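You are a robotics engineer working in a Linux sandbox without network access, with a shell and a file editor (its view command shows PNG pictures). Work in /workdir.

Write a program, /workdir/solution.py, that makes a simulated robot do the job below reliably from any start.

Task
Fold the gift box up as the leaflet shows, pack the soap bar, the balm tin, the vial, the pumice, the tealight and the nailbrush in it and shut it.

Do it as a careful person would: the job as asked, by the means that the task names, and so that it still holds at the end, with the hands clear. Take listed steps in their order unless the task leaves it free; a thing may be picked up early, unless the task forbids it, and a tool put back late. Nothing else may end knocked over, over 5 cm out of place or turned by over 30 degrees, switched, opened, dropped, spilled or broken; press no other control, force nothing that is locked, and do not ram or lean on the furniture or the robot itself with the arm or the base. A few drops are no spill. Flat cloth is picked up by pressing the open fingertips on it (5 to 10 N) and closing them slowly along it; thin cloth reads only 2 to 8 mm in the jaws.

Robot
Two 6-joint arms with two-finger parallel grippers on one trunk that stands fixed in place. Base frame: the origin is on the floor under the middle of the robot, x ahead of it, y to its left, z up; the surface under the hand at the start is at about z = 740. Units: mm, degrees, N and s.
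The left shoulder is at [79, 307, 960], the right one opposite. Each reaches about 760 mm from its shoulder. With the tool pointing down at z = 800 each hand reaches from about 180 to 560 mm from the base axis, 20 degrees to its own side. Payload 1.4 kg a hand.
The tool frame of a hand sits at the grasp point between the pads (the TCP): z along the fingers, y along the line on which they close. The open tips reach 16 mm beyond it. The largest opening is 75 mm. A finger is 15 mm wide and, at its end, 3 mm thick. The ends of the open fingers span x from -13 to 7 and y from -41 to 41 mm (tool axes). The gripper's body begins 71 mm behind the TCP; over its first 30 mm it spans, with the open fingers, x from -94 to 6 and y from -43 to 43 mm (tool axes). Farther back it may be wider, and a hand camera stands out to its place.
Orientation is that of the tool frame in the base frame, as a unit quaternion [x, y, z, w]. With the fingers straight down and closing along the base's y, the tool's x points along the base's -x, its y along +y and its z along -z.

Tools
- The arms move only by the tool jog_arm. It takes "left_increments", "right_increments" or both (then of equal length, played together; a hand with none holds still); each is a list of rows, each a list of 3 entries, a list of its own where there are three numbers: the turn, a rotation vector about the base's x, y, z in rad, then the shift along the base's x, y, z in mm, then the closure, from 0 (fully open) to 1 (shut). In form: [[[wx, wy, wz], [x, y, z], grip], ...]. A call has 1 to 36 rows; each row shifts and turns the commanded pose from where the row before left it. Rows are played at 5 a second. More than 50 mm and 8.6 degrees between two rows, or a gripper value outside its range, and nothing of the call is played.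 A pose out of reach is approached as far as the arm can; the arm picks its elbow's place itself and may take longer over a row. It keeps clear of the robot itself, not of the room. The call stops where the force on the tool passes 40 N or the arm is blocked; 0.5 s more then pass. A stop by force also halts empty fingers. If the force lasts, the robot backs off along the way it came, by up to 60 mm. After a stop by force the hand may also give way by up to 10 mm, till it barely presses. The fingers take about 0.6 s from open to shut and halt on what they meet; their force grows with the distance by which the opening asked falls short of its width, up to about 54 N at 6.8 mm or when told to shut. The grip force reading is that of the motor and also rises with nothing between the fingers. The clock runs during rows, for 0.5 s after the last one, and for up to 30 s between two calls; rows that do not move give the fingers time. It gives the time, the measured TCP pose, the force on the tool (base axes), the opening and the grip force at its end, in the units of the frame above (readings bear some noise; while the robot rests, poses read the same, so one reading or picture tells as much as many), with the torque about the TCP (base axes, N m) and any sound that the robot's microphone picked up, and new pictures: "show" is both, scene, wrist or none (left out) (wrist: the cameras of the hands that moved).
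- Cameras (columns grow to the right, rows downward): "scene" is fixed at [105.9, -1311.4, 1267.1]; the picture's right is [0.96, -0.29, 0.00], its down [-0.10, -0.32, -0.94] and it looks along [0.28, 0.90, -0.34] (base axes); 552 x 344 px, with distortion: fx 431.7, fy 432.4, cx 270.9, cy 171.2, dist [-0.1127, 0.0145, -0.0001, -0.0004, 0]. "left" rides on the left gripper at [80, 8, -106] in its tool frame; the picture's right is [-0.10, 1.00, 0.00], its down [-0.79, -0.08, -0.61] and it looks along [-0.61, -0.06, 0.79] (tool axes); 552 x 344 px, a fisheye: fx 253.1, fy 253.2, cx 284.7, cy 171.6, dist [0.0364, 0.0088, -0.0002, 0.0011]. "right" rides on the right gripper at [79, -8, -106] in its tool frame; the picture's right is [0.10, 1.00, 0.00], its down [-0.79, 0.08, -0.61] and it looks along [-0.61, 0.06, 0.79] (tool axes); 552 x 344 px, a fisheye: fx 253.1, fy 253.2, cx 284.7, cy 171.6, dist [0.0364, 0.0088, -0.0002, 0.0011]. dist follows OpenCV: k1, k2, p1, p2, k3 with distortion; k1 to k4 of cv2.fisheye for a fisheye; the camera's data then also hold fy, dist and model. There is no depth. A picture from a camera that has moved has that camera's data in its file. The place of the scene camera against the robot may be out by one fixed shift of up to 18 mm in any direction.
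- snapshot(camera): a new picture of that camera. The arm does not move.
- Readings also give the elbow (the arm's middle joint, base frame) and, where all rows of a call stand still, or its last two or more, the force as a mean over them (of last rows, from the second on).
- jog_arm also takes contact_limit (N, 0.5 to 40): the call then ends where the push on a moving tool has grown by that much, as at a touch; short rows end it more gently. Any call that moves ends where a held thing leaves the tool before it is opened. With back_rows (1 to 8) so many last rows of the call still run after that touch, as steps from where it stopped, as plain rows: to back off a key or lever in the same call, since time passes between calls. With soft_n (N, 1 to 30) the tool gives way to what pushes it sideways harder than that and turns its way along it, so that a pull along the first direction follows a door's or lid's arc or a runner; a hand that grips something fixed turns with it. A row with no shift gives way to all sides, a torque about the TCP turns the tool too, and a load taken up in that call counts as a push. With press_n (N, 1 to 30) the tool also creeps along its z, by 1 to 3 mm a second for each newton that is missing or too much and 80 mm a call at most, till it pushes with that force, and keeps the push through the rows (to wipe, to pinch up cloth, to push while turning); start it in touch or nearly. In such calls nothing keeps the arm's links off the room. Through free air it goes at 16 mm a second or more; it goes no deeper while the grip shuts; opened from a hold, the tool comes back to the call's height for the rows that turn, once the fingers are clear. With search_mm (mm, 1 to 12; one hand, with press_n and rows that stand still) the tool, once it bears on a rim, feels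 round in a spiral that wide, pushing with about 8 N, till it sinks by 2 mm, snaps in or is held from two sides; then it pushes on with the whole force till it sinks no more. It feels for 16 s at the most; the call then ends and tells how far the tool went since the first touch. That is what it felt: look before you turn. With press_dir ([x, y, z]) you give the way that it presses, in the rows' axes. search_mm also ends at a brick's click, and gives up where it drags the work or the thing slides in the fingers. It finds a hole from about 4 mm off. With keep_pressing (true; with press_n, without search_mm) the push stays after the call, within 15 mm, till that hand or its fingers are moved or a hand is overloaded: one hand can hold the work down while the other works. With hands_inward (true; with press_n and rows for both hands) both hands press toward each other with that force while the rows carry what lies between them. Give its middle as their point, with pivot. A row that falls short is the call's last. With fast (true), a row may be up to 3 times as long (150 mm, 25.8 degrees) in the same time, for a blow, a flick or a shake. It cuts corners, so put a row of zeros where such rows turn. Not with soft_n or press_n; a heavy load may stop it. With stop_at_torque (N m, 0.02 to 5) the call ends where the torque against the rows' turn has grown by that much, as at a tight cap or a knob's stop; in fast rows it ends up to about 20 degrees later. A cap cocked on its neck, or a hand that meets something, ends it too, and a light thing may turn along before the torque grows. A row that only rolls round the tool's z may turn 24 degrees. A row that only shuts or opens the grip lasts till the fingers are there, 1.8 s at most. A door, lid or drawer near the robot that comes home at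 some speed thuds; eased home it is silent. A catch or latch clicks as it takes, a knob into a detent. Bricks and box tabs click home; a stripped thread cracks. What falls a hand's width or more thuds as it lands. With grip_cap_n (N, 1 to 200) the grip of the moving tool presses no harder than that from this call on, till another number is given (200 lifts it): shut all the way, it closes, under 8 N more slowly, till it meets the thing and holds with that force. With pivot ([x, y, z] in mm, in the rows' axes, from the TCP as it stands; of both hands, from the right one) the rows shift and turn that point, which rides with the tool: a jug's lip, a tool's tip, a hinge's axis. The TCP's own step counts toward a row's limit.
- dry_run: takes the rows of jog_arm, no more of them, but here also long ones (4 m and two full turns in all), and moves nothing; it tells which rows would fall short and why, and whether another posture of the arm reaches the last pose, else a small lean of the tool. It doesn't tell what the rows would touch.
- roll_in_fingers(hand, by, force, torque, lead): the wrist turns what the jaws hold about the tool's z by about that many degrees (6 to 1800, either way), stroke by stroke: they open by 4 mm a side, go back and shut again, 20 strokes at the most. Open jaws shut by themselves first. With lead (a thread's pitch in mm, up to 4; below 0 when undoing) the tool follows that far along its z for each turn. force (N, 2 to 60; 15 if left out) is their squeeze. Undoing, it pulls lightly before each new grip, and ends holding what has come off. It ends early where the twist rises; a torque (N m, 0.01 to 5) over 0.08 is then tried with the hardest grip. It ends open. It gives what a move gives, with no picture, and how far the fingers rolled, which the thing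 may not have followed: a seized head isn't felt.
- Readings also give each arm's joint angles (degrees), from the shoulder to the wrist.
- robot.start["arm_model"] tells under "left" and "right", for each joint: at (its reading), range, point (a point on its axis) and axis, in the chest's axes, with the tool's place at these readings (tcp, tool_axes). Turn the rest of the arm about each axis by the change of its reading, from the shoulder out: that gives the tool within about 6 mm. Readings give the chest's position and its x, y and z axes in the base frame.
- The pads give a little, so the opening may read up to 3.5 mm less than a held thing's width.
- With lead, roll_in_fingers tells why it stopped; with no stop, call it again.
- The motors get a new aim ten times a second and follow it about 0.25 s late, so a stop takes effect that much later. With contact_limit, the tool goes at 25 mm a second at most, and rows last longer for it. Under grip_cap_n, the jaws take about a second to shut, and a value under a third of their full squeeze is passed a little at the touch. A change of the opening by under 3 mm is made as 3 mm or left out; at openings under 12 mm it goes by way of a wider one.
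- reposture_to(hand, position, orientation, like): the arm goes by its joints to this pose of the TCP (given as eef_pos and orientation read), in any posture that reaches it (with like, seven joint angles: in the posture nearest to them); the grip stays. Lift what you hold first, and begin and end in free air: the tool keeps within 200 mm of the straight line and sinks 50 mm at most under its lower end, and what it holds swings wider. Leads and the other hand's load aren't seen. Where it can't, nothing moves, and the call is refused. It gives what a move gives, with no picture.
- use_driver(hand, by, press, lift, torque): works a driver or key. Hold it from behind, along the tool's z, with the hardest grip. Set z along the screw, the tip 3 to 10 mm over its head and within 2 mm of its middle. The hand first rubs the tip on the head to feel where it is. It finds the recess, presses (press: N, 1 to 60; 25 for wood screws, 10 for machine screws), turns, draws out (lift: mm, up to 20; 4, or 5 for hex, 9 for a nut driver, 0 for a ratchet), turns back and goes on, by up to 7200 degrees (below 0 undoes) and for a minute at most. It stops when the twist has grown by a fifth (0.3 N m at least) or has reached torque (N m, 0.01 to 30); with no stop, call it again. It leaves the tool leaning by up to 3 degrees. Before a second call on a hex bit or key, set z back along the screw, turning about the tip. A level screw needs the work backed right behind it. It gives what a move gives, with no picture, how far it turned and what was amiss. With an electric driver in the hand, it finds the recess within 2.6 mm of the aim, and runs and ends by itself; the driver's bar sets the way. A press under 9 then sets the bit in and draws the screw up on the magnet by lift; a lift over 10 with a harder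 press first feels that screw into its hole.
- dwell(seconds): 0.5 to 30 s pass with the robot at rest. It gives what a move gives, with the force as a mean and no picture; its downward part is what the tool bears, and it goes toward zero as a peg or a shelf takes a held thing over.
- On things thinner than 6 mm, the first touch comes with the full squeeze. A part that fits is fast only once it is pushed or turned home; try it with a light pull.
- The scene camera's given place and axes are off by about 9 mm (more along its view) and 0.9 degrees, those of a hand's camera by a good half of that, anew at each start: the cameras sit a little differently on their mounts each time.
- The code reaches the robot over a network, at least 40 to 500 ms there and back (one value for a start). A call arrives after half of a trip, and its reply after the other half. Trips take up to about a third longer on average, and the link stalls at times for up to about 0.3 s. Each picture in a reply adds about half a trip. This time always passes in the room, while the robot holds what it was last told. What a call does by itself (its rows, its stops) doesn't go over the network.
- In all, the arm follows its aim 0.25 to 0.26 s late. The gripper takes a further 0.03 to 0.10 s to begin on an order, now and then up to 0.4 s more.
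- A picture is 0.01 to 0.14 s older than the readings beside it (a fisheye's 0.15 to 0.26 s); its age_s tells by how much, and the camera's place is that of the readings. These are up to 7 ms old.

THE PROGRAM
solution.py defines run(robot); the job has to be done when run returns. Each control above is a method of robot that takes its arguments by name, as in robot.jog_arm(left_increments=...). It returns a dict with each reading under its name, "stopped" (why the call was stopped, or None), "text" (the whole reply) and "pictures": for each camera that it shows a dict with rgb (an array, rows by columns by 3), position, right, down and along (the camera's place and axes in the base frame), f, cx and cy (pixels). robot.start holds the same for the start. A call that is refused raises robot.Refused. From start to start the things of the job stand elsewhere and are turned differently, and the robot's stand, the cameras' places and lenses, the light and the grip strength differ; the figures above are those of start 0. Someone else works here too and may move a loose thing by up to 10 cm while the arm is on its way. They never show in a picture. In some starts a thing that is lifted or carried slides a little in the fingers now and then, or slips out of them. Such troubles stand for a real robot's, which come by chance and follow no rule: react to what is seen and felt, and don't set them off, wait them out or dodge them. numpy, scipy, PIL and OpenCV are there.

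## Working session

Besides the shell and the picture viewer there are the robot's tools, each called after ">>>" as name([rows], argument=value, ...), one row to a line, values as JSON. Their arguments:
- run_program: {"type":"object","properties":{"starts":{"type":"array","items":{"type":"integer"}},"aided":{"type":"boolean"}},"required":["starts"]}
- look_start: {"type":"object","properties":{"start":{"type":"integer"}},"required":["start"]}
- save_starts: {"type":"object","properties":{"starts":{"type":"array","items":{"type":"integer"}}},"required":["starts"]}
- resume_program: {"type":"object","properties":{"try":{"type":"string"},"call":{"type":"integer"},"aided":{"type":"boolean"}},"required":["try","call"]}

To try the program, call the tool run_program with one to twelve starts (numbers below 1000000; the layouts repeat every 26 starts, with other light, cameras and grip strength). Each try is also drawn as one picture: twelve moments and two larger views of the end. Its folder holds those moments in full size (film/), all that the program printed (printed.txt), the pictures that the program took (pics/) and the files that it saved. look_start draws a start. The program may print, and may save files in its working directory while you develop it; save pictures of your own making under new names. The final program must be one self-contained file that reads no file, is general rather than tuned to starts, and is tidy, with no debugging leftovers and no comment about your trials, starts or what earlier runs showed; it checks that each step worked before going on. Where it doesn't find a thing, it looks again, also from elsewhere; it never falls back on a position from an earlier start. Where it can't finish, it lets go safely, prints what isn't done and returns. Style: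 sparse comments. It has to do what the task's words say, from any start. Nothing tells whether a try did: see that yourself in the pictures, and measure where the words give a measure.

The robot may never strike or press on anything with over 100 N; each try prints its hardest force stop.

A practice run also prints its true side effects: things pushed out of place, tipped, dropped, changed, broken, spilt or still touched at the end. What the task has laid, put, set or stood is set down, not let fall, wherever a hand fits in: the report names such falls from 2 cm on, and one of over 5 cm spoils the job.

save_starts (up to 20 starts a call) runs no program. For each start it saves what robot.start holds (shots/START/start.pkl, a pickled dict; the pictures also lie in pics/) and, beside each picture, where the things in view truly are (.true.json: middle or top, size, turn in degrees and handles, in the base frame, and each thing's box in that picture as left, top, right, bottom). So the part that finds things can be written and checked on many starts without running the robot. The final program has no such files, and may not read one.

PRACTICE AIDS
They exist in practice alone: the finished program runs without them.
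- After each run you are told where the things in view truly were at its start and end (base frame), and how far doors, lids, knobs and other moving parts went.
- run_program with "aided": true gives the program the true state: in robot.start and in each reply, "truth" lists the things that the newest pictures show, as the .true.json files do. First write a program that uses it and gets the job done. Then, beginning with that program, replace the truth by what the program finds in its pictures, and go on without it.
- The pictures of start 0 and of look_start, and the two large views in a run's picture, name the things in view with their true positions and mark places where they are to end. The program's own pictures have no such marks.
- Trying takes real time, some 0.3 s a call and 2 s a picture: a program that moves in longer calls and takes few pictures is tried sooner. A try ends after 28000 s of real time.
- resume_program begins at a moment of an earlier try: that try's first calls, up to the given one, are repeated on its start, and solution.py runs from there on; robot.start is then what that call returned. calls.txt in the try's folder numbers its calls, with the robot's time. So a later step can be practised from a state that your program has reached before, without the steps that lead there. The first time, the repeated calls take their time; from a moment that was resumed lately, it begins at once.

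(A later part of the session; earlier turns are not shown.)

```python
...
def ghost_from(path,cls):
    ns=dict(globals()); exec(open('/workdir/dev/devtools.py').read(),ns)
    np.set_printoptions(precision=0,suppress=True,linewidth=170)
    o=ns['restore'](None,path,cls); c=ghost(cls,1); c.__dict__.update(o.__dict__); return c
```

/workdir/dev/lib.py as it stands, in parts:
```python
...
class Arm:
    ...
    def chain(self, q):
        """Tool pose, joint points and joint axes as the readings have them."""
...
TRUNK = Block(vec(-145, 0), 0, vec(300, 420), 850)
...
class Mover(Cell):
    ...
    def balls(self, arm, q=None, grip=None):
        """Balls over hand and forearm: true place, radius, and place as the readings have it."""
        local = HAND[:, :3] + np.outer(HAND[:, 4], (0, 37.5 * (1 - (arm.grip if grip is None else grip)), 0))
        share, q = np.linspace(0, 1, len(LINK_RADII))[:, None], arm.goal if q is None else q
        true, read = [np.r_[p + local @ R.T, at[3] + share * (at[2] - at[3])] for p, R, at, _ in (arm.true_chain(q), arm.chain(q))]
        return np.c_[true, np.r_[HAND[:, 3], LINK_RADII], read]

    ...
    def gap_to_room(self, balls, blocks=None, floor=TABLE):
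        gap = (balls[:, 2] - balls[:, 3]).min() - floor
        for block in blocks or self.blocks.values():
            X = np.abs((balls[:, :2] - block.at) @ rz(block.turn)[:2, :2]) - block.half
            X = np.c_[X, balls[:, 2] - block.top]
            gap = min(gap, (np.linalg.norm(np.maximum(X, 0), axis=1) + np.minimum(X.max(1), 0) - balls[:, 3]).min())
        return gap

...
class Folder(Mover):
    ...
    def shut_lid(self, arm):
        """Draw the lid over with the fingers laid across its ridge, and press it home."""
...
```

```bash
cd /workdir; cat src/d_see.py src/e_cell.py
```

```text
# ---------------------------------------------------------------- seeing the box


def make_rim():
    """Points along the card's cut edges: panel, flat place, outward direction."""
    rim = []
    for name, (_, _, _, outline) in PANELS.items():
        centre = outline.mean(0)
        for a, b in zip(outline, np.roll(outline, -1, 0)):
            length = np.linalg.norm(b - a)
            if length < 8:
                continue
            out = vec(a[1] - b[1], b[0] - a[0]) / length
            out *= np.sign(out @ (a - centre))
            for t in np.linspace(3 / length, 1 - 3 / length, max(2, int(length / 5))):
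                p = a + t * (b - a)
                joined = any(outside(n, p + 0.5 * out) < 0 for n in PANELS if n != name)
                rim.append((list(PANELS).index(name), *p, *out, joined))
    return np.array(rim)


RIM = make_rim()


def hits(frames, eye, rays):
    """Distance along each ray to each panel (inf where it passes)."""
    far = np.full((len(PANELS), len(rays)), np.inf)
    for k, name in enumerate(PANELS):
        R, t = frames[name]
        o, d = (eye - t) @ R, rays @ R
        s = (CARD / 2 - o[2]) / np.where(np.abs(d[:, 2]) < 1e-6, 1e-6, d[:, 2])
        ok = (s > 0) & (outside(name, o[:2] + s[:, None] * d[:, :2]) < 0.5)
        far[k, ok] = s[ok]
    return far


def tints(rgb):
    level = rgb.mean(-1) + 20
    r, g, b = np.moveaxis(rgb, -1, 0)
    return (r - g) / level, (b - g) / level


def is_card(rgb):
    red, blue = tints(rgb)
    lit = rgb.max(-1) > np.where(red > 0.12, 55, 105)
    return (red > 0.012) & (red < 0.5) & (blue > -0.3 * red - 0.035) & (blue < red + 0.03) & lit


def is_table(rgb):
    red, blue = tints(rgb)
    return (blue - red > 0.13) & (red < -0.04) & (rgb.max(-1) > 60)


def is_ground(rgb):
    """Anything that is neither card nor the dark robot."""
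    return is_table(rgb) | ((rgb.max(-1) > 150) & ~is_card(rgb))


def make_borders():
    borders = {}
    for name, (_, _, _, outline) in PANELS.items():
        legs = zip(outline, np.roll(outline, -1, 0))
        flat = np.concatenate([np.linspace(a, b, 1 + int(np.linalg.norm(b - a) / 35), endpoint=False) for a, b in legs])
        borders[name] = np.c_[flat, np.full(len(flat), CARD / 2)]
    return borders


BORDERS = make_borders()


def card_votes(pic):
    """A quarter-size picture: 1 on card, -1 where there is none."""
    smooth = cv2.GaussianBlur(pic.rgb, (0, 0), 1.0)
    return cv2.resize(is_card(smooth) - is_ground(smooth).astype(np.float32), None, fx=0.25, fy=0.25, interpolation=cv2.INTER_AREA)


def silhouette(pic, eye, axes, angles):
    frames, mask = fold_frames(angles), np.zeros((int(pic.size[1]) // 4, int(pic.size[0]) // 4), np.uint8)
    P = [flat @ frames[name][0].T + frames[name][1] for name, flat in BORDERS.items()]
    uv = np.rint(((pic.pixels((np.concatenate(P) - eye) @ axes) + 0.5) / 4 - 0.5) * 16).astype(np.int32)
    for part in np.split(uv, np.cumsum([len(p) for p in P])[:-1]):
        cv2.fillPoly(mask, [part], 1, shift=4)
    return mask


def climb(score, x, spread, strides=(1, 0.5, 0.25, 0.12)):
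    """Pattern search for the best score, in strides that are parts of each value's spread."""
    best = score(x)
    for stride in strides:
        for _ in range(8):
            before = best
            for step in np.diag(spread * stride):
                for y in (x + step, x - step):
                    if (value := score(y)) > best:
                        best, x = value, y
            if best == before:
                break
    return best, x


def best_step(profile, allowed, s):
    """Where along each profile the allowed fall is steepest, and how steep."""
    fall = profile[:, 4:-8] - profile[:, 8:-4]
    j = np.where(allowed, fall, 0).argmax(1)
    i, k = np.arange(len(j)), np.clip(j, 1, fall.shape[1] - 2)
    a, b, c = fall[i, k - 1], fall[i, k], fall[i, k + 1]
    part = np.clip(0.5 * (a - c) / np.minimum(a - 2 * b + c, -1e-6), -1, 1)
    return s[6:-6][k] + 0.5 * part, np.where(allowed[i, j] & (j == k), b, 0)


def rim_points(frames, chosen, face=0.0):
    R = np.array([frames[n][0] for n in PANELS])[chosen[:, 0].astype(int)]
    t = np.array([frames[n][1] for n in PANELS])[chosen[:, 0].astype(int)]
    flat = np.c_[chosen[:, 1:3], CARD / 2 + face + np.zeros(len(chosen))]
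    return np.einsum("nij,nj->ni", R, flat) + t, R


def find_rim(pic, eye, axes, angles, reach):
    """Match the box's outline against the table; eye and axes are the camera's, in the box frame."""
    frames = fold_frames(angles)
    P, R = rim_points(frames, RIM)
    out = np.einsum("nij,nj->ni", R[:, :, :2], RIM[:, 3:5])
    along = np.cross(R[:, :, 2], out)
    away = unit(np.cross(along, P - eye))
    away *= np.sign((away * out).sum(1) + 1e-9)[:, None]
    face = CARD / 2 * np.sign((away * R[:, :, 2]).sum(1))
    P = P + face[:, None] * R[:, :, 2]
    dist = np.linalg.norm(P - eye, axis=1)
    uv = pic.pixels((P - eye) @ axes)
    clear = np.isinf(hits(frames, eye, unit(P + away * (1 + 0.008 * dist[:, None]) - eye)).min(0))
    keep = clear & pic.holds(uv) & (((P - eye) @ axes)[:, 2] > 10)
    P, uv, along, away = P[keep], uv[keep], along[keep], away[keep]
    t = unit(pic.pixels((P + along - eye) @ axes) - uv)
    n = np.c_[-t[:, 1], t[:, 0]]
    n *= np.sign(((pic.pixels((P + away - eye) @ axes) - uv) * n).sum(1))[:, None]
    s = np.arange(-reach - 3, reach + 3.01, 0.5)
    line = uv[:, None] + s[:, None] * n[:, None]
    rgb = np.stack([sum(sample(pic.rgb[..., c], line + k * t[:, None]) for k in (-1, 1)) / 2 for c in range(3)], -1)
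    table, card = is_table(rgb[:, 12:]), is_card(rgb[:, :-12])
    shift, steep = best_step(rgb[..., 0] - 0.7 * rgb[..., 2], card & table, s)
    other = best_step(rgb @ (1, -1.5, 0.5), card & is_ground(rgb[:, 12:]) & ~table, s)
    shift, steep = np.where(steep > 8, shift, other[0]), np.maximum(steep, other[1])
    found = uv + shift[:, None] * n
    good = (steep > 8) & pic.holds(found)
    backed = (is_card(rgb) | is_ground(rgb))[:, [0, -1]].all(1)
    return RIM[keep][good], face[keep][good], found[good], n[good], RIM[keep][backed, 0]


def fit_box(pic, eye, axes, cover, angles, loose):
    """Fit the camera's pose in the box frame (prior covariance cover) and the loose creases (name: spread)."""
    names = list(loose)
    prior = np.zeros((6 + len(names),) * 2)
    prior[:6, :6] = np.linalg.inv(cover)
    prior[6:, 6:] = np.diag([loose[n] ** -2.0 for n in names])
    x, info = np.zeros(len(prior)), prior

    def state(x):
        return eye + x[3:6], spin(x[:3]) @ axes, {**angles, **{n: angles[n] + d for n, d in zip(names, x[6:])}}

    spread = np.sqrt(np.trace(cover[3:, 3:])) * pic.f[0] / np.linalg.norm(eye) + 5 * np.sqrt(np.trace(cover[:3, :3]))
    reach = float(np.clip(1.5 * spread + max([0, *loose.values()]), 6, 45))
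    for reach in [round(reach * 0.6 ** k) for k in range(6) if reach * 0.6 ** k > 3.5] + [3, 3]:
        rim, face, found, n, tried = find_rim(pic, *state(x), reach)
        if len(rim) < 10:
            return None

        def miss(x):
            e, A, a = state(x)
            return ((pic.pixels((rim_points(fold_frames(a), rim, face)[0] - e) @ A) - found) * n).sum(1)

        J = slopes(miss, x)
        for _ in range(3):
            r = miss(x)
            w = 1 / (1 + (6 * r / reach) ** 2) / (reach / 3) ** 2
            info = J.T @ (w[:, None] * J) + prior
            x = x - np.linalg.solve(info, J.T @ (w * r) + prior @ x)
    close = np.abs(miss(x)) < 1.2
    after = np.linalg.inv(info)
    return dict(x=x[:6], cover=after[:6, :6], angles=state(x)[2], count=close.sum(), share=close.sum() / len(tried),
                spread=dict(zip(names, np.sqrt(np.diag(after)[6:]))), state=state(x), found=found[close],
                seen={name: int((rim[close, 0] == k).sum()) for k, name in enumerate(PANELS)})


def make_finger_rim():
    """Outline of an open finger as its own camera sees it: place, direction, way out in the picture."""
    rim = []
    for s in (1, -1):
        for a, b, count, out in (((7, 40.6, 14), (7, 45.8, -14), 9, (s, 0)), ((7, 50.3, -24), (7, 63.1, -55), 8, (s, 0)),
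                                 ((7, 38.4, 14.5), (7, 38.9, 14.5), 2, (0, -1)), ((3, 38.3, 16), (-6, 38.3, 16), 3, (-s, 0)),
                                 ((-11, 38.65, 13), (-40, 40.5, -17), 8, (-s, 0))):
            a, b = vec(*a) * (1, s, 1), vec(*b) * (1, s, 1)
            rim += [np.r_[a + t * (b - a), unit(b - a), out] for t in np.linspace(0, 1, count)]
    return np.array(rim)


FINGER_RIM = make_finger_rim()


def fit_fingers(pic, arm):
    """How the hand's camera sits, from the open fingers: (values, information) or None."""
    def pixels(x, P):
        p, R = arm.camera_on_tool(x)
        return pic.pixels((P - p) @ R)

    P, bright = FINGER_RIM[:, :3], pic.rgb.max(-1)
    x, prior = np.zeros(6), np.diag(ARM_SPREAD[14:] ** -2.0)
    for reach in (16, 10, 6, 3, 3, 2):
        uv = pixels(x, P)
        t = unit(pixels(x, P + FINGER_RIM[:, 3:6]) - uv)
        n = np.c_[-t[:, 1], t[:, 0]]
        n *= np.sign((n * FINGER_RIM[:, 6:]).sum(1))[:, None]
        s = np.arange(-reach - 3, reach + 3.01, 0.5)
        v = sample(bright, uv[:, None] + s[:, None] * n[:, None])
        shift, steep = best_step(-v, (v[:, :-12] < 125) & (v[:, 12:] > v[:, :-12] + 35), s)
        good = steep > 15
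        found = uv + shift[:, None] * n

        def miss(x):
            return ((pixels(x, P) - found) * n).sum(1)[good]

        J = slopes(miss, x)
        for _ in range(4):
            r = miss(x)
            w = 1 / (1 + (4 * r / reach) ** 2) / (reach / 3) ** 2
            info = J.T @ (w[:, None] * J)
            x = x - np.linalg.solve(info + prior, J.T @ (w * r) + prior @ x)
    return (x, info + prior) if (np.abs(miss(x)) < 1).sum() > 40 else None


# ---------------------------------------------------------------- robot and belief

TIP = vec(-0.5, 0, 16)
# A point of the tool at a place in the box frame, with the tool's axes, its closure, its push and the creases' angles then.
Aim = namedtuple("Aim", "at R point grip push shape", defaults=(TIP, None, np.zeros(3), None))
ONE_VIEW = np.diag(np.r_[[0.15] * 3, [0.7] * 3] ** 2)


class Cell:
    """The two arms, and a Gaussian belief about their errors and the box's place."""

    def __init__(self, robot):
        self.robot, self.reply = robot, robot.start
        self.arms = {h: Arm(h, robot.start) for h in HANDS}
        self.left, self.right = self.arms["left"], self.arms["right"]
        for arm in self.arms.values():
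            arm.read(robot.start)
        self.box = vec(0, 0, 0)
        self.angles = dict.fromkeys(CREASES, 0.0)
        self.cover = np.diag(np.r_[ARM_SPREAD, ARM_SPREAD, 12, 12, 3] ** 2)
        self.sounds = []

    def other(self, arm):
        return self.right if arm is self.left else self.left

    def part(self, arm):
        return np.arange(len(ARM_SPREAD)) + (0 if arm is self.left else len(ARM_SPREAD))

    def to_world(self, p, R=np.eye(3)):
        B = rz(self.box[2])
        return B @ p + vec(*self.box[:2], TABLE), B @ R

    def to_box(self, p, R=np.eye(3), box=None):
        box = self.box if box is None else box
        B = rz(-box[2])
        return B @ (p - vec(*box[:2], TABLE)), B @ R

    def correct(self, index, H, cover, x, after):
        """Take in a fit that moved H @ state (prior covariance cover) by x and left the covariance after."""
        gain = self.cover[:, index] @ H.T @ np.linalg.inv(cover)
        step = gain @ x
        self.cover = self.cover - gain @ (cover - after) @ gain.T
        for arm in self.arms.values():
            arm.errors = arm.errors + step[self.part(arm)]
        self.box = self.box + step[-3:]

    def learn_mount(self, arm, pic):
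        fit = fit_fingers(pic, arm)
        if fit:
            index = self.part(arm)[14:]
            cover = self.cover[np.ix_(index, index)]
            H, noise = np.eye(6), np.linalg.inv(fit[1]) + np.diag([0.05] * 3 + [0.3] * 3) ** 2
            K = cover @ np.linalg.inv(cover + noise)
            self.correct(index, H, cover, K @ (fit[0] - arm.errors[14:]), cover - K @ cover)
        return fit is not None

    def may_have_moved(self, mm, deg):
        self.cover[-3:, -3:] += np.diag([mm, mm, deg]) ** 2

    def glimpse_box(self, arm, pic, loose, mm, deg):
        """Bring the box's place and loose creases (name: spread) near to what a hand picture shows."""
        votes, camera = card_votes(pic), arm.camera()
        x0, spread = np.r_[self.box, [self.angles[n] for n in loose]], np.r_[mm, mm, deg, list(loose.values())]

        def score(x):
            mask = silhouette(pic, *self.to_box(*camera, x[:3]), {**self.angles, **dict(zip(loose, x[3:]))})
            return (votes * mask).sum() - 3 * (((x - x0) / spread) ** 2).sum()

        x = max((climb(score, x0 + np.r_[0, 0, 0, k * spread[3:]], spread) for k in ((0, -1, 1) if loose else (0,))), key=lambda r: r[0])[1]
        self.box, self.angles = x[:3], {**self.angles, **dict(zip(loose, x[3:]))}
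        self.cover[-3:], self.cover[:, -3:] = 0, 0
        self.may_have_moved(6, 2)

    def see_box(self, arm, pic, loose=None):
        """Update the belief from a hand picture; None if the box is not as expected."""
        index = np.r_[self.part(arm), -3, -2, -1]
        x0 = np.r_[arm.errors, self.box]
        eye, axes = self.to_box(*arm.camera())

        def view(x):
            e, A = self.to_box(*arm.camera(x[:-3]), x[-3:])
            return np.r_[spin_of(A @ axes.T), e - eye]

        H = slopes(view, x0)
        cover = H @ self.cover[np.ix_(index, index)] @ H.T + ONE_VIEW
        fit = fit_box(pic, eye, axes, cover, self.angles, loose or {})
        self.last_fit = fit
        if not fit or fit["count"] < 30 or fit["share"] < 0.45 or fit["x"] @ np.linalg.solve(cover, fit["x"]) > 45:
            return None
        self.correct(index, H, cover, fit["x"], fit["cover"])
        self.angles = fit["angles"]
        return fit

    def take(self, reply):
        self.reply = reply
        for arm in self.arms.values():
            arm.read(reply)
            if reply["stopped"] or any(k.startswith(arm.name + " hand out of reach") for k in reply):
                arm.goal, arm.trim, arm.bias, arm.sent = arm.q.copy(), np.zeros(6), np.zeros(6), arm.chain(arm.q)[:2]
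        return reply

    def play(self, tracks, rest=0, show=None, **options):
        """Play joint tracks {arm: [(q, grip, bias), ...]} together, one entry a row."""
        count = max(len(t) for t in tracks.values()) + rest
        for first in range(0, count, 36):
            call = dict(options)
            for arm, track in tracks.items():
                rows = []
                for k in range(first, min(count, first + 36)):
                    q, arm.grip, arm.bias = track[min(k, len(track) - 1)] if track else (arm.goal, arm.grip, arm.bias)
                    arm.trim = np.clip(arm.trim + q - arm.goal, np.minimum(arm.trim, -FRICTION), np.maximum(arm.trim, FRICTION))
                    arm.goal = q
                    p, R = arm.chain(q + arm.trim + arm.bias)[:2]
                    rows.append([np.radians(spin_of(R @ arm.sent[1].T)).tolist(), (p - arm.sent[0]).tolist(), float(arm.grip)])
                    arm.sent = p, R
                call[arm.name + "_increments"] = rows
            if show and first + 36 >= count:
                call["show"] = show
            reply = self.take(self.robot.jog_arm(**call))
            if reply["stopped"]:
                break
        return reply

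    def tool_pose(self, aim):
        return self.to_world(aim.at - aim.R @ aim.point, aim.R)

    def joints(self, arm, aim, near=None):
        q, room = arm.solve(*self.tool_pose(aim), near)
        if room < 1:
            raise Trouble(f"the {arm.name} hand cannot reach {aim.at.round()} of the box")
        return q

    def sweep(self, plans, step):
        """Joint tracks along straight lines through each arm's aims, in step with each other."""
        tracks = {arm: [(arm.goal, arm.grip, arm.bias)] for arm in plans}
        for aims in zip(*plans.values()):
            legs, size = [], 0
            for arm, aim in zip(plans, aims):
                q, grip, bias = tracks[arm][-1]
                p, R = self.to_box(*arm.true_chain(q)[:2])
                wide = 0 if aim.grip is None else aim.grip - grip
                point = aim.point + (0, 37.5 * wide * np.sign(aim.point[1]), 0)
                p, w = p + R @ point, spin_of(aim.R @ R.T)
                lead = arm.strain(self.joints(arm, aim, q), aim.point, rz(self.box[2]) @ aim.push) - bias
                size = max(size, np.linalg.norm(aim.at - p) / step, np.linalg.norm(w) / min(6.0, step), np.abs(lead).max() / 1.5)
                legs.append((arm, aim, p, R, point, w, grip, wide, bias, lead))
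            for arm, aim, p, R, point, w, grip, wide, bias, lead in legs:
                for t in np.linspace(0, 1, int(size) + 2)[1:]:
                    between = Aim(p + t * (aim.at - p), spin(t * w) @ R, point + t * (aim.point - point))
                    tracks[arm].append((self.joints(arm, between, tracks[arm][-1][0]), grip + t * wide, bias + t * lead))
        return {arm: track[1:] for arm, track in tracks.items()}

    def settle(self, *arms, within=1.2):
        """Work off what the soft joints leave between goal and reading."""
        for _ in range(3):
            off = [a for a in arms if np.linalg.norm(a.chain(a.q)[0] - a.chain(a.goal)[0]) > within]
            if not off:
                break
            for arm in off:
                arm.trim = np.clip(arm.trim + 0.9 * (arm.goal - arm.q), -2, 2)
            self.play({arm: [] for arm in off}, rest=1)
```

```bash
cd /workdir; cat dev/devtools.py dev/ghost.py dev/gh.py dev/build.py dev/e6.py; ls dev
```

```text
import pickle, os, time
np.set_printoptions(precision=1, suppress=True, linewidth=170)

def truth_of(reply):
    return {t['name'].replace('gift box ', ''): t for t in reply.get('truth', [])}

TN = {'front wall':'front','wall top':'top','inner wall':'inner','back wall':'back','lid':'lid','lid flap':'flap','left side':'sideL','right side':'sideR',
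      'left front ear':'fearL','right front ear':'fearR','left back ear':'bearL','right back ear':'bearR','left lid wing':'wingL','right lid wing':'wingR'}

def true_angles(reply):
    return {TN[n]: t['now'] for n, t in truth_of(reply).items() if n in TN}

def true_box(reply):
    b = truth_of(reply).get('gift box')
    return vec(*b['centre'][:2], b['yaw'] + 90) if b else None

def tell(cell, tag, *arms, pt=TIP):
    r = cell.reply; b = truth_of(r).get('gift box')
    s = f"{tag} t{r.get('time',0):.0f}"
    for a in arms:
        p, R = cell.to_box(*a.pose()); g, Rg = cell.to_box(*a.true_chain(a.goal)[:2])
        k = pt if a is arms[-1] else TIP
        f = lambda x, n=0: ','.join(f'{c:.{n}f}' for c in x)
        s += f" {a.name[0]} tip[{f(p+R@k)}] lag[{f(p+R@k-g-Rg@k)}] P[{f(rz(-cell.box[2])@a.pushing(k), 1)}] w{a.width:.1f}"
    if b and (np.abs(true_box(r) - cell.__dict__.get('told_box', 0)).max() > 0.5 or b['tilt']):
        cell.told_box = true_box(r); s += f" box{true_box(r)}" + (f" z{b['centre'][2]} tilt{b['tilt']}" if b['tilt'] else '')
    old = cell.__dict__.setdefault('told', {})
    new = {n: v for n, v in true_angles(r).items() if abs(v - old.get(n, 0)) > 1.4}; old.update(new)
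    s += ' ' + ' '.join(f'{n}={v:.0f}' for n, v in new.items())
    if r.get('stopped'): s += ' STOP ' + str(r['stopped'])
    for k in r:
        if 'reach' in k or 'sound' in k or 'hear' in k or 'microph' in k: s += f' [{k}: {r[k]}]'
    print(s, flush=True)

def overlay(pic, eye, axes, angles, found=None, S=2):
    im = cv2.resize(pic.rgb[:, :, ::-1].astype(np.uint8), None, fx=S, fy=S, interpolation=cv2.INTER_CUBIC)
    fr = fold_frames(angles); P = rim_points(fr, RIM)[0]
    d = np.linalg.norm(P - eye, axis=1); vis = hits(fr, eye, unit(P - eye)).min(0) > d - 4
    X = (P - eye) @ axes
    for u, v in pic.pixels(X)[vis & (X[:, 2] > 5)]: cv2.circle(im, (int((u + .5) * S), int((v + .5) * S)), 1, (0, 140, 0), -1)
    for u, v in ([] if found is None else found): cv2.circle(im, (int((u + .5) * S), int((v + .5) * S)), 1, (0, 0, 255), -1)
    return im

class Spy:
    def __init__(s, robot): s.robot = robot; s.start = robot.start; s.Refused = robot.Refused; s.n = 0; s.log = []
    def __getattr__(s, k):
        f = getattr(s.robot, k)
        def g(**kw):
            r = f(**kw); s.n += 1
            odd = [l for l in r.get('text', '').split('\n') if l and not l.startswith(('time', 'left_', 'right_', 'chest', 'truth', 'pictures', 'picture', 'left joints allow', 'right joints allow'))]
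            if odd: print('   >>', s.n, ' | '.join(odd)[:170])
            s.log.append((k, kw, {a: b for a, b in r.items() if a not in ('text', 'pictures')}))
            return r
        return g

def dump(cell, name):
    d = {k: v for k, v in cell.__dict__.items() if k not in ('robot',)}
    n = getattr(cell.robot, 'n', 0) + getattr(cell, 'base_calls', 0)
    d['base_calls'] = n
    def plain(o):
        d = dict(o.__dict__); d['exit'] = [tuple(a) for a in o.exit]
        if d.get('hold'): d['hold'] = tuple(d['hold'])
        return d
    d['arms'] = {h: plain(a) for h, a in cell.arms.items()}; d.pop('left'); d.pop('right')
    d['reply'] = {k: v for k, v in cell.reply.items() if k != 'pictures'}
    d['holder'] = cell.holder.name if cell.holder else None
    d['blocks'] = {k: tuple(b) for k, b in cell.blocks.items()}
    if 'pressing' in d: d['pressing'] = tuple(d['pressing'])
    keep = {}
    for k, v in d.items():
        try: pickle.dumps(v); keep[k] = v
        except Exception as e: pass
    pickle.dump(keep, open(name + '.state', 'wb')); print('CHECKPOINT', name, 'call', n)

def restore(robot, path, cls=None):
    d = pickle.load(open(path, 'rb')); cls = aided(cls); cell = cls.__new__(cls); arms = {}
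    for h, a in d['arms'].items(): arms[h] = Arm.__new__(Arm); arms[h].__dict__.update(a)
    for a in arms.values():
        a.exit = [Aim(*x) for x in getattr(a, 'exit', [])]
        if getattr(a, 'hold', None): a.hold = Aim(*a.hold)
    cell.__dict__.update(d); cell.arms = arms; cell.left, cell.right = arms['left'], arms['right']; cell.robot = Spy(robot) if robot else None
    cell.holder = arms.get(d['holder'])
    cell.blocks = {k: Block(*b) for k, b in cell.blocks.items()}
    if 'pressing' in d: cell.pressing = Aim(*d['pressing'])
    if robot is not None: cell.reply = robot.start
    return cell

def aided(cls):
    class Aided(cls):
        def tell(self, tag, arm=None, pt=TIP):
            tell(self, tag, *([arm] if arm else []), pt=pt)
        def note(self, arm, b):
            print(' plan', arm.name, *[None if o is None else np.round(o).astype(int).tolist() for o in b[1:]], round(b[0]))
        def saw(self, arm, pic, loose):
            f = self.last_fit; self.nsaw = self.__dict__.get('nsaw', 0) + 1
            tb = true_box(self.reply); ta = true_angles(self.reply)
            d = '' if tb is None or not hasattr(self, 'cal0') else self.box - self.cal0 - tb + self.box0
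            print(' saw', self.nsaw, arm.name, self.box, d, f and f"n{f['count']} {f['share']:.2f}", ' '.join(f"{n}={self.angles[n]:.0f}±{f['spread'][n] if f else 0:.1f}" + (f"({ta[n]:.0f})" if n in ta else '') for n in loose))
            cv2.imwrite(f'saw{self.nsaw}.png', overlay(pic, *self.to_box(*arm.camera()), self.angles, f and f['found'], 1))
            pickle.dump((pic.__dict__, self.to_box(*arm.camera()), self.angles, ta), open(f'saw{self.nsaw}.pkl', 'wb'))
        def peek(self):
            r = self.reply
            if true_box(r) is not None:
                b = truth_of(r)['gift box']; self.angles.update({n: v for n, v in true_angles(r).items() if n[:4] != 'side' or self.angles[n] > 88 or not self.arms['left' if n[4] == 'L' else 'right'].exit})
                d = true_box(r) - self.box0; d[2] = wrap(d[2])
                d = self.cal0 + d - self.box
                if np.abs(d).max() > 1.5: print('peek moves box by', d)
                self.box = self.box + np.where(np.abs(d) > 1.5, d, 0)
    return Aided

def setup(robot, cls):
    cell = aided(cls)(Spy(robot))
    cell.box, cell.left.errors, cell.right.errors, cell.cover = pickle.load(open('/workdir/dev/cal1.pkl', 'rb'))
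    cell.cal0, cell.box0 = cell.box.copy(), true_box(robot.start)
    L = pickle.load(open('/workdir/dev/layouts.pkl', 'rb'))[1]
    for k, b in enumerate(L['boards']): cell.blocks[k] = Block(b[:2], b[2], vec(130, 60), 748)
    for n, it in L['items'].items(): cell.blocks[n] = Block(it[:2], it[2], vec(30, 19), 767)
    return cell

def A(at, R, point=TIP, grip=None, push=(0, 0, 0)):
    return Aim(vec(*at), R, point, grip, vec(*push))

def run(robot):
    c = restore(robot, FROM, globals().get('CLS', Folder))
    try: steps(c)
    except Trouble as e: print('TROUBLE', e)
import sys,pickle,time; sys.path.insert(0,'/workdir/dev')
import numpy as np
from lib import *
import lib
np.set_printoptions(precision=0,suppress=True,linewidth=170)
HOLDS=False
LAY=pickle.load(open('/workdir/dev/layouts.pkl','rb'))
class Rob:
    def __init__(s,i): s.start=pickle.load(open(f'/workdir/shots/{i}/start.pkl','rb'))
def ghost(cls,i):
    class G(cls):
        rows=0; notes=[]
        def play(self,tracks,rest=0,show=None,**o):
            n=max(len(t) for t in tracks.values())+rest; self.rows+=n+2.5
            for arm,t in tracks.items():
                if t: arm.goal,arm.grip,arm.bias=t[-1]; arm.q=arm.goal.copy(); arm.width=75*(1-arm.grip)
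            return {'stopped':None}
        def photograph(self,arm,aim=None):
            if aim is not None: self.travel(arm,aim)
        def glimpse_box(self,*a): pass
        def see_box(self,*a): return dict(ok=1)
        def wait(self,s): self.rows+=5*s
        def note(self,arm,b):
            f=lambda o:','.join(f'{x:.0f}' for x in o) if o is not None else '-'
            self.notes=self.notes+[f"{arm.name[0]}[{f(b[1])}]"+(f"h[{f(b[2])}]" if HOLDS else '')+f"{b[0]:.0f}"]
    c=G(Rob(i)); L=LAY[i]; c.box=L['box'].copy()
    for k,b in enumerate(L['boards']): c.blocks[k]=Block(b[:2],b[2],vec(130,60),748)
    for n,it in L['items'].items(): c.blocks[n]=Block(it[:2],it[2],vec(30,19),767)
    return c
def survey(cls,steps,starts=range(26),verbose=True):
    for i in starts:
        c=ghost(cls,i); t=time.time()
        try: steps(c); res='ok'
        except Trouble as e: res='FAIL '+str(e)
        print(i,c.__dict__.get('box'),res,f'{c.rows/5:.0f}s cpu{time.time()-t:.0f}',' '.join(c.notes).replace('.','').replace('  ',' ') if verbose else '',flush=True)
def ghost_from(path,cls):
    ns=dict(globals()); exec(open('/workdir/dev/devtools.py').read(),ns)
    np.set_printoptions(precision=0,suppress=True,linewidth=170)
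    o=ns['restore'](None,path,cls); c=ghost(cls,1); c.__dict__.update(o.__dict__); return c
from ghost import *
dump=lambda *a: None
exec(open(sys.argv[1]).read())
c=ghost_from(FROM,globals().get('CLS',Folder)); c.peek=lambda: None; t=time.time()
try: steps(c)
finally: print(' '.join(c.notes), f'{c.rows/5:.0f}s cpu{time.time()-t:.0f}')
import sys,glob
parts=sorted(glob.glob('/workdir/src/[a-y]_*.py'))
s=''.join(open(p).read() for p in parts)
open('/workdir/dev/lib.py','w').write(s)
if len(sys.argv)>1: s+='\n\n'+open('/workdir/dev/devtools.py').read()+'\n\n'+open(sys.argv[1]).read()
else: s+=open('/workdir/src/z_run.py').read()
open('/workdir/solution.py','w').write(s)
def run(robot):
    c = setup(robot, Folder)
    L, R = c.left, c.right
    try:
        c.fold_side(-1); c.peek(); c.fold_side(1); c.leave(L, R); c.peek(); c.tell('sides')
        dump(c, 'sides')
        c.park(L); c.park(R)
        c.hold_sides([L, R]); c.place(vec(370, -60, -8) + c.cal0 - c.box0); c.peek(); c.tell('placed', R)
        for s in (-1, 1):
            a = c.arm_at(s)
            c.fold_ear(s, 1, 154, 94); c.fold_ear(s, -1, 148, 85); c.hold_sides([a], 0, 10 if s > 0 else -10); c.peek()
        c.leave(R); c.hold_sides([R], 0, 10)
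        c.place(vec(397, -60, -7) + c.cal0 - c.box0)
        c.tilt(-1, 55); c.leave(L, R); c.peek(); c.tell('bent')
        dump(c, 'bent')
        c.roll_front(R); c.peek()
        dump(c, 'rolled')
    except Trouble as e: print('TROUBLE', e)
    c.play({R: []}, rest=1, show='both')
__pycache__
build.py
cal1.pkl
cam.py
devtools.py
e0.py
e1.py
e2.py
e3.py
e4.py
e5.py
e6.py
e7.py
e8.py
e9.py
flatfit.py
g1.py
g2.py
g3.py
g4.py
g5.py
gh.py
ghost.py
kin.py
lay.py
layouts.pkl
lib.py
mont.py
p1.py
rig.py
t1.py
t10.py
t11.py
t2.py
t3.py
t4.py
t5.py
t6.py
t7.py
t8.py
t9.py
truth.py
```

>>> resume_program(try="035_start1", call=283, aided=true)

```text
start 1: the program ran to its end; ended at 738 s after 4 calls; force stops 0; side effects: none; picture: runs/037_start1/film.png
truly, at the start (base frame, mm): gift box middle [362.0, -56.0, 741.0], turned -97.0 degrees; soap bar middle [357.0, 182.0, 757.0], turned -96.0 degrees; gift box inside top [364.0, -56.0, 743.0], turned -97.0 degrees; balm tin middle [440.0, 167.0, 757.0], turned -110.0 degrees; vial middle [524.0, 151.0, 757.0], turned -103.0 degrees; pumice middle [339.0, -346.0, 757.0], turned 59.0 degrees; tealight middle [418.0, -379.0, 756.0], turned 67.0 degrees; nailbrush middle [496.0, -413.0, 757.0], turned 73.0 degrees; yellow t-shirt middle [492.0, 481.0, 773.0], its own corners (two of the hem, then the upper outer ends) [[507.0, 525.0, 741.0], [512.0, 470.0, 741.0], [511.0, 382.0, 741.0], [441.0, 526.0, 741.0]], the middle of its top edge [490.0, 451.0, 797.0], 19% lying open; muslin middle [504.0, -653.0, 754.0], its own corners [[494.0, -583.0, 741.0], [440.0, -628.0, 741.0], [534.0, -691.0, 767.0], [579.0, -621.0, 741.0]], 22% lying open; brush board middle [418.0, -379.0, 744.0], turned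 67.0 degrees; soap board middle [440.0, 167.0, 744.0], turned -100.0 degrees; gift box left front ear middle [276.0, 86.0, 741.0], turned to -0.0 degrees (shut 90.0, open 0.0); gift box left side middle [378.0, 74.0, 741.0], turned to 0.0 degrees (shut 90.0, open 0.0)
truly, at the end (base frame, mm): gift box middle [343.0, -65.0, 741.0], turned -96.0 degrees; soap bar middle [357.0, 182.0, 757.0], turned -96.0 degrees; gift box inside top [345.0, -65.0, 743.0], turned -96.0 degrees; balm tin middle [440.0, 167.0, 757.0], turned -110.0 degrees; vial middle [524.0, 151.0, 757.0], turned -103.0 degrees; pumice middle [339.0, -346.0, 757.0], turned 59.0 degrees; tealight middle [418.0, -379.0, 756.0], turned 67.0 degrees; nailbrush middle [496.0, -413.0, 757.0], turned 73.0 degrees; gift box left front ear middle [278.0, 20.0, 767.0], turned to 89.6 degrees (shut 90.0, open 0.0); gift box lid flap middle [525.0, -83.0, 900.0], turned to 90.7 degrees (shut 90.0, open 0.0); gift box front wall middle [267.0, -57.0, 766.0], turned to 89.5 degrees (shut 90.0, open 0.0); gift box inner wall middle [274.0, -58.0, 767.0], turned to 97.6 degrees (shut 90.0, open 0.0); gift box wall top middle [270.0, -57.0, 791.0], turned to 81.4 degrees (shut 90.0, open 0.0); gift box left side middle [354.0, 42.0, 766.0], turned to 88.9 degrees (shut 90.0, open 0.0); gift box lid middle [499.0, -80.0, 831.0], turned to 12.0 degrees (shut 90.0, open 0.0); gift box left lid wing middle [496.0, 24.0, 845.0], turned to 84.3 degrees (shut 90.0, open 0.0)
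truly, parts that move: gift box left front ear turns from 90 (shut) to 0 (open) degrees: -0 at the start, -0 to 89.6 on the way, 89.6 at the end; gift box left side turns from 90 (shut) to 0 (open) degrees: 0 at the start, 0 to 88.9 on the way, 88.9 at the end; gift box lid flap turns from 90 (shut) to 0 (open) degrees: 90.7 at the start, 90.7 to 90.7 on the way, 90.7 at the end; gift box left lid wing turns from 90 (shut) to 0 (open) degrees: 84.3 at the start, 84.3 to 84.3 on the way, 84.3 at the end; gift box lid turns from 90 (shut) to 0 (open) degrees: 12 at the start, 12 to 12 on the way, 12 at the end; gift box right lid wing turns from 90 (shut) to 0 (open) degrees: 84.1 at the start, 84.1 to 84.1 on the way, 84.1 at the end; gift box left back ear turns from 90 (shut) to 0 (open) degrees: 90.1 at the start, 90.1 to 90.1 on the way, 90.1 at the end; gift box back wall turns from 90 (shut) to 0 (open) degrees: 41.1 at the start, 41.1 to 41.1 on the way, 41.1 at the end
 plan right [40] None 27
 plan left [55, -110, 0, 45] None 4
   >> 4 left hand out of reach, approached as far as the arm can: row 16 (row 16: the arm would meet the robot's body; short by 11.0 mm and 2.0 degrees)
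TROUBLE left hand out of reach, approached as far as the arm can: row 16 (row 16: the arm would meet the robot's body; short by 11.0 mm and 2.0 degrees)
```

```bash
cd /workdir; cat runs/037_start1/calls.txt | tail -6 | cut -c1-600; ls runs/037_start1 runs/037_start1/film
```

```text
282 722.1 s jog_arm
283 722.2 s snapshot
284 726.0 s jog_arm
285 729.0 s jog_arm
286 733.8 s jog_arm
287 737.6 s jog_arm
runs/037_start1:
calls.txt
film
film.png
pics
printed.txt
solution.py

runs/037_start1/film:
00_722s.png
01_722s.png
02_722s.png
03_722s.png
04_722s.png
05_722s.png
06_738s.png
07_738s.png
08_738s.png
09_738s.png
10_738s.png
11_738s.png
```

View /workdir/runs/037_start1/film.png

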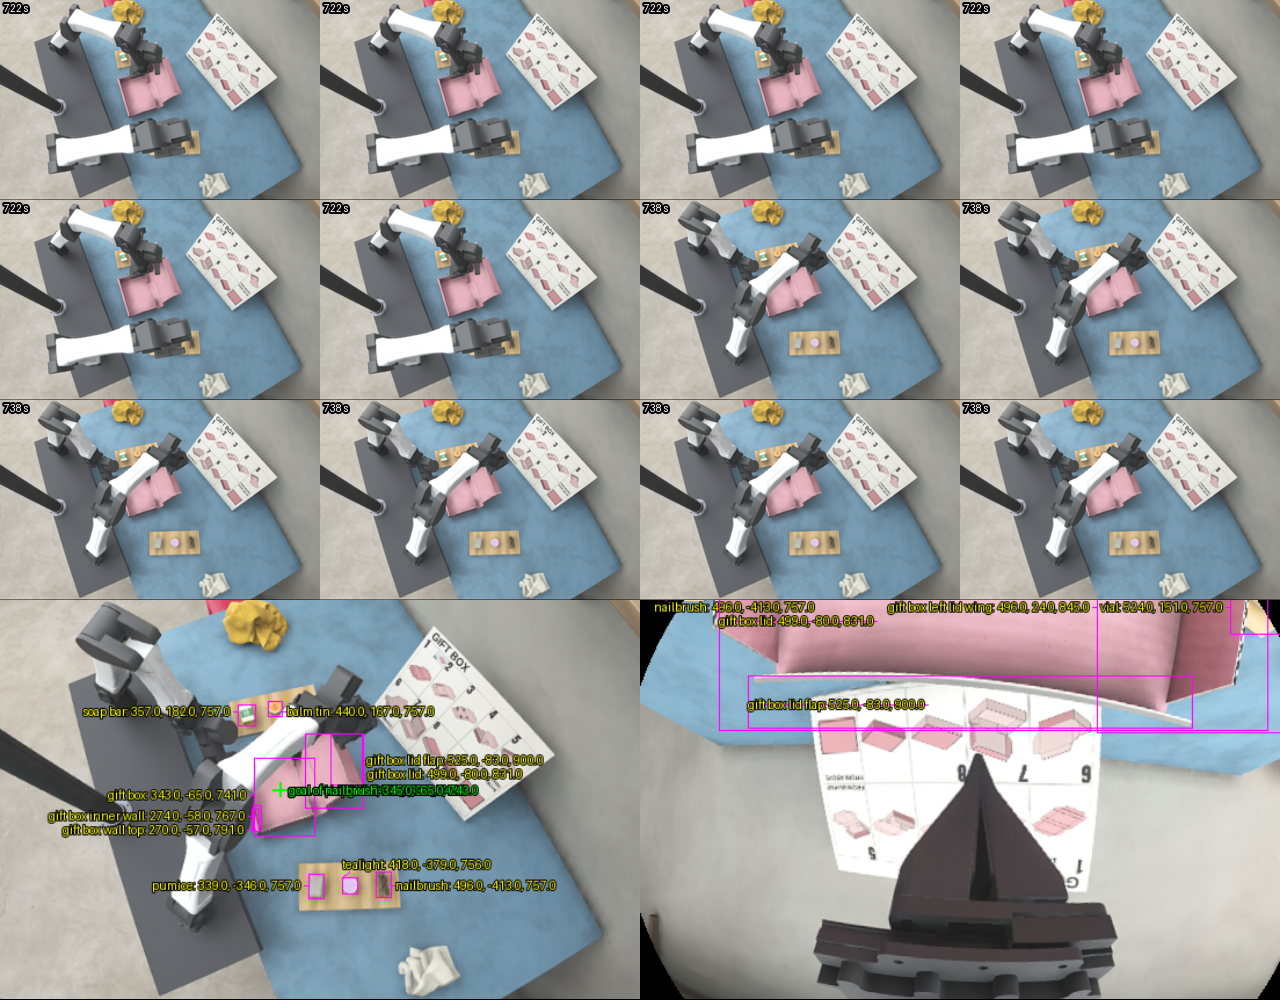

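```bash
cd /workdir/dev; cat > t12.py <<'EOF'
from ghost import *
c=ghost_from('/workdir/runs/035_start1/flap.state',Folder)
orig=c.play
def play(tracks,**o):
    for arm,t in tracks.items():
        if arm is c.left:
            print('call',len(t))
            for k,(q,g,b) in enumerate(t):
                B=c.balls(arm,q,g); Br=B[:,[4,5,6,3]]
                gaps=[c.gap_to_room(Br[i:i+1],[TRUNK],-np.inf) for i in range(len(B))]
                i=int(np.argmin(gaps))
                if k>10 or len(t)<12: print(k+1,q,round(gaps[i]),i,Br[i], arm.chain(q)[0])
    return orig(tracks,**o)
c.play=play
c.shut_lid(c.right)
EOF
python t12.py | head -50; cat ../runs/037_start1/printed.txt
```

```text
call 14
12 [17.  6. 84. 75. 90. -9.] 255 18 [ 345.  182. 1023.    2.] [ 363.  216. 1040.]
13 [14.  3. 87. 75. 90. -5.] 251 18 [ 337.  193. 1025.    2.] [ 351.  229. 1041.]
14 [12.  0. 90. 75. 90.  0.] 245 18 [ 329.  203. 1026.    2.] [ 338.  241. 1041.]
call 15
12 [ 43.   7. 134.   7.  66. -43.] 102 42 [254.  80. 920.  19.] [289.  33. 851.]
13 [ 45.   7. 138.   1.  64. -46.] 83 42 [240.  75. 907.  19.] [272.  22. 841.]
14 [ 48.   8. 142.  -4.  62. -50.] 64 42 [225.  72. 894.  19.] [254.  13. 831.]
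15 [ 50.   8. 146. -10.  60. -53.] 45 42 [210.  70. 883.  19.] [234.   6. 823.]
call 16
12 [ 49.  25. 147. -27.  59. -54.] 20 47 [181.  59. 875.  16.] [242.   3. 761.]
13 [ 49.  25. 147. -28.  59. -54.] 19 47 [181.  59. 874.  16.] [242.   3. 760.]
14 [ 49.  25. 147. -28.  59. -54.] 19 47 [181.  59. 873.  16.] [242.   3. 760.]
15 [ 49.  25. 147. -28.  59. -54.] 19 47 [181.  59. 873.  16.] [242.   3. 759.]
16 [ 49.  26. 147. -28.  59. -54.] 18 47 [181.  59. 872.  16.] [242.   3. 758.]
 plan right [40] None 27
 plan left [55, -110, 0, 45] None 4
   >> 4 left hand out of reach, approached as far as the arm can: row 16 (row 16: the arm would meet the robot's body; short by 11.0 mm and 2.0 degrees)
TROUBLE left hand out of reach, approached as far as the arm can: row 16 (row 16: the arm would meet the robot's body; short by 11.0 mm and 2.0 degrees)
```

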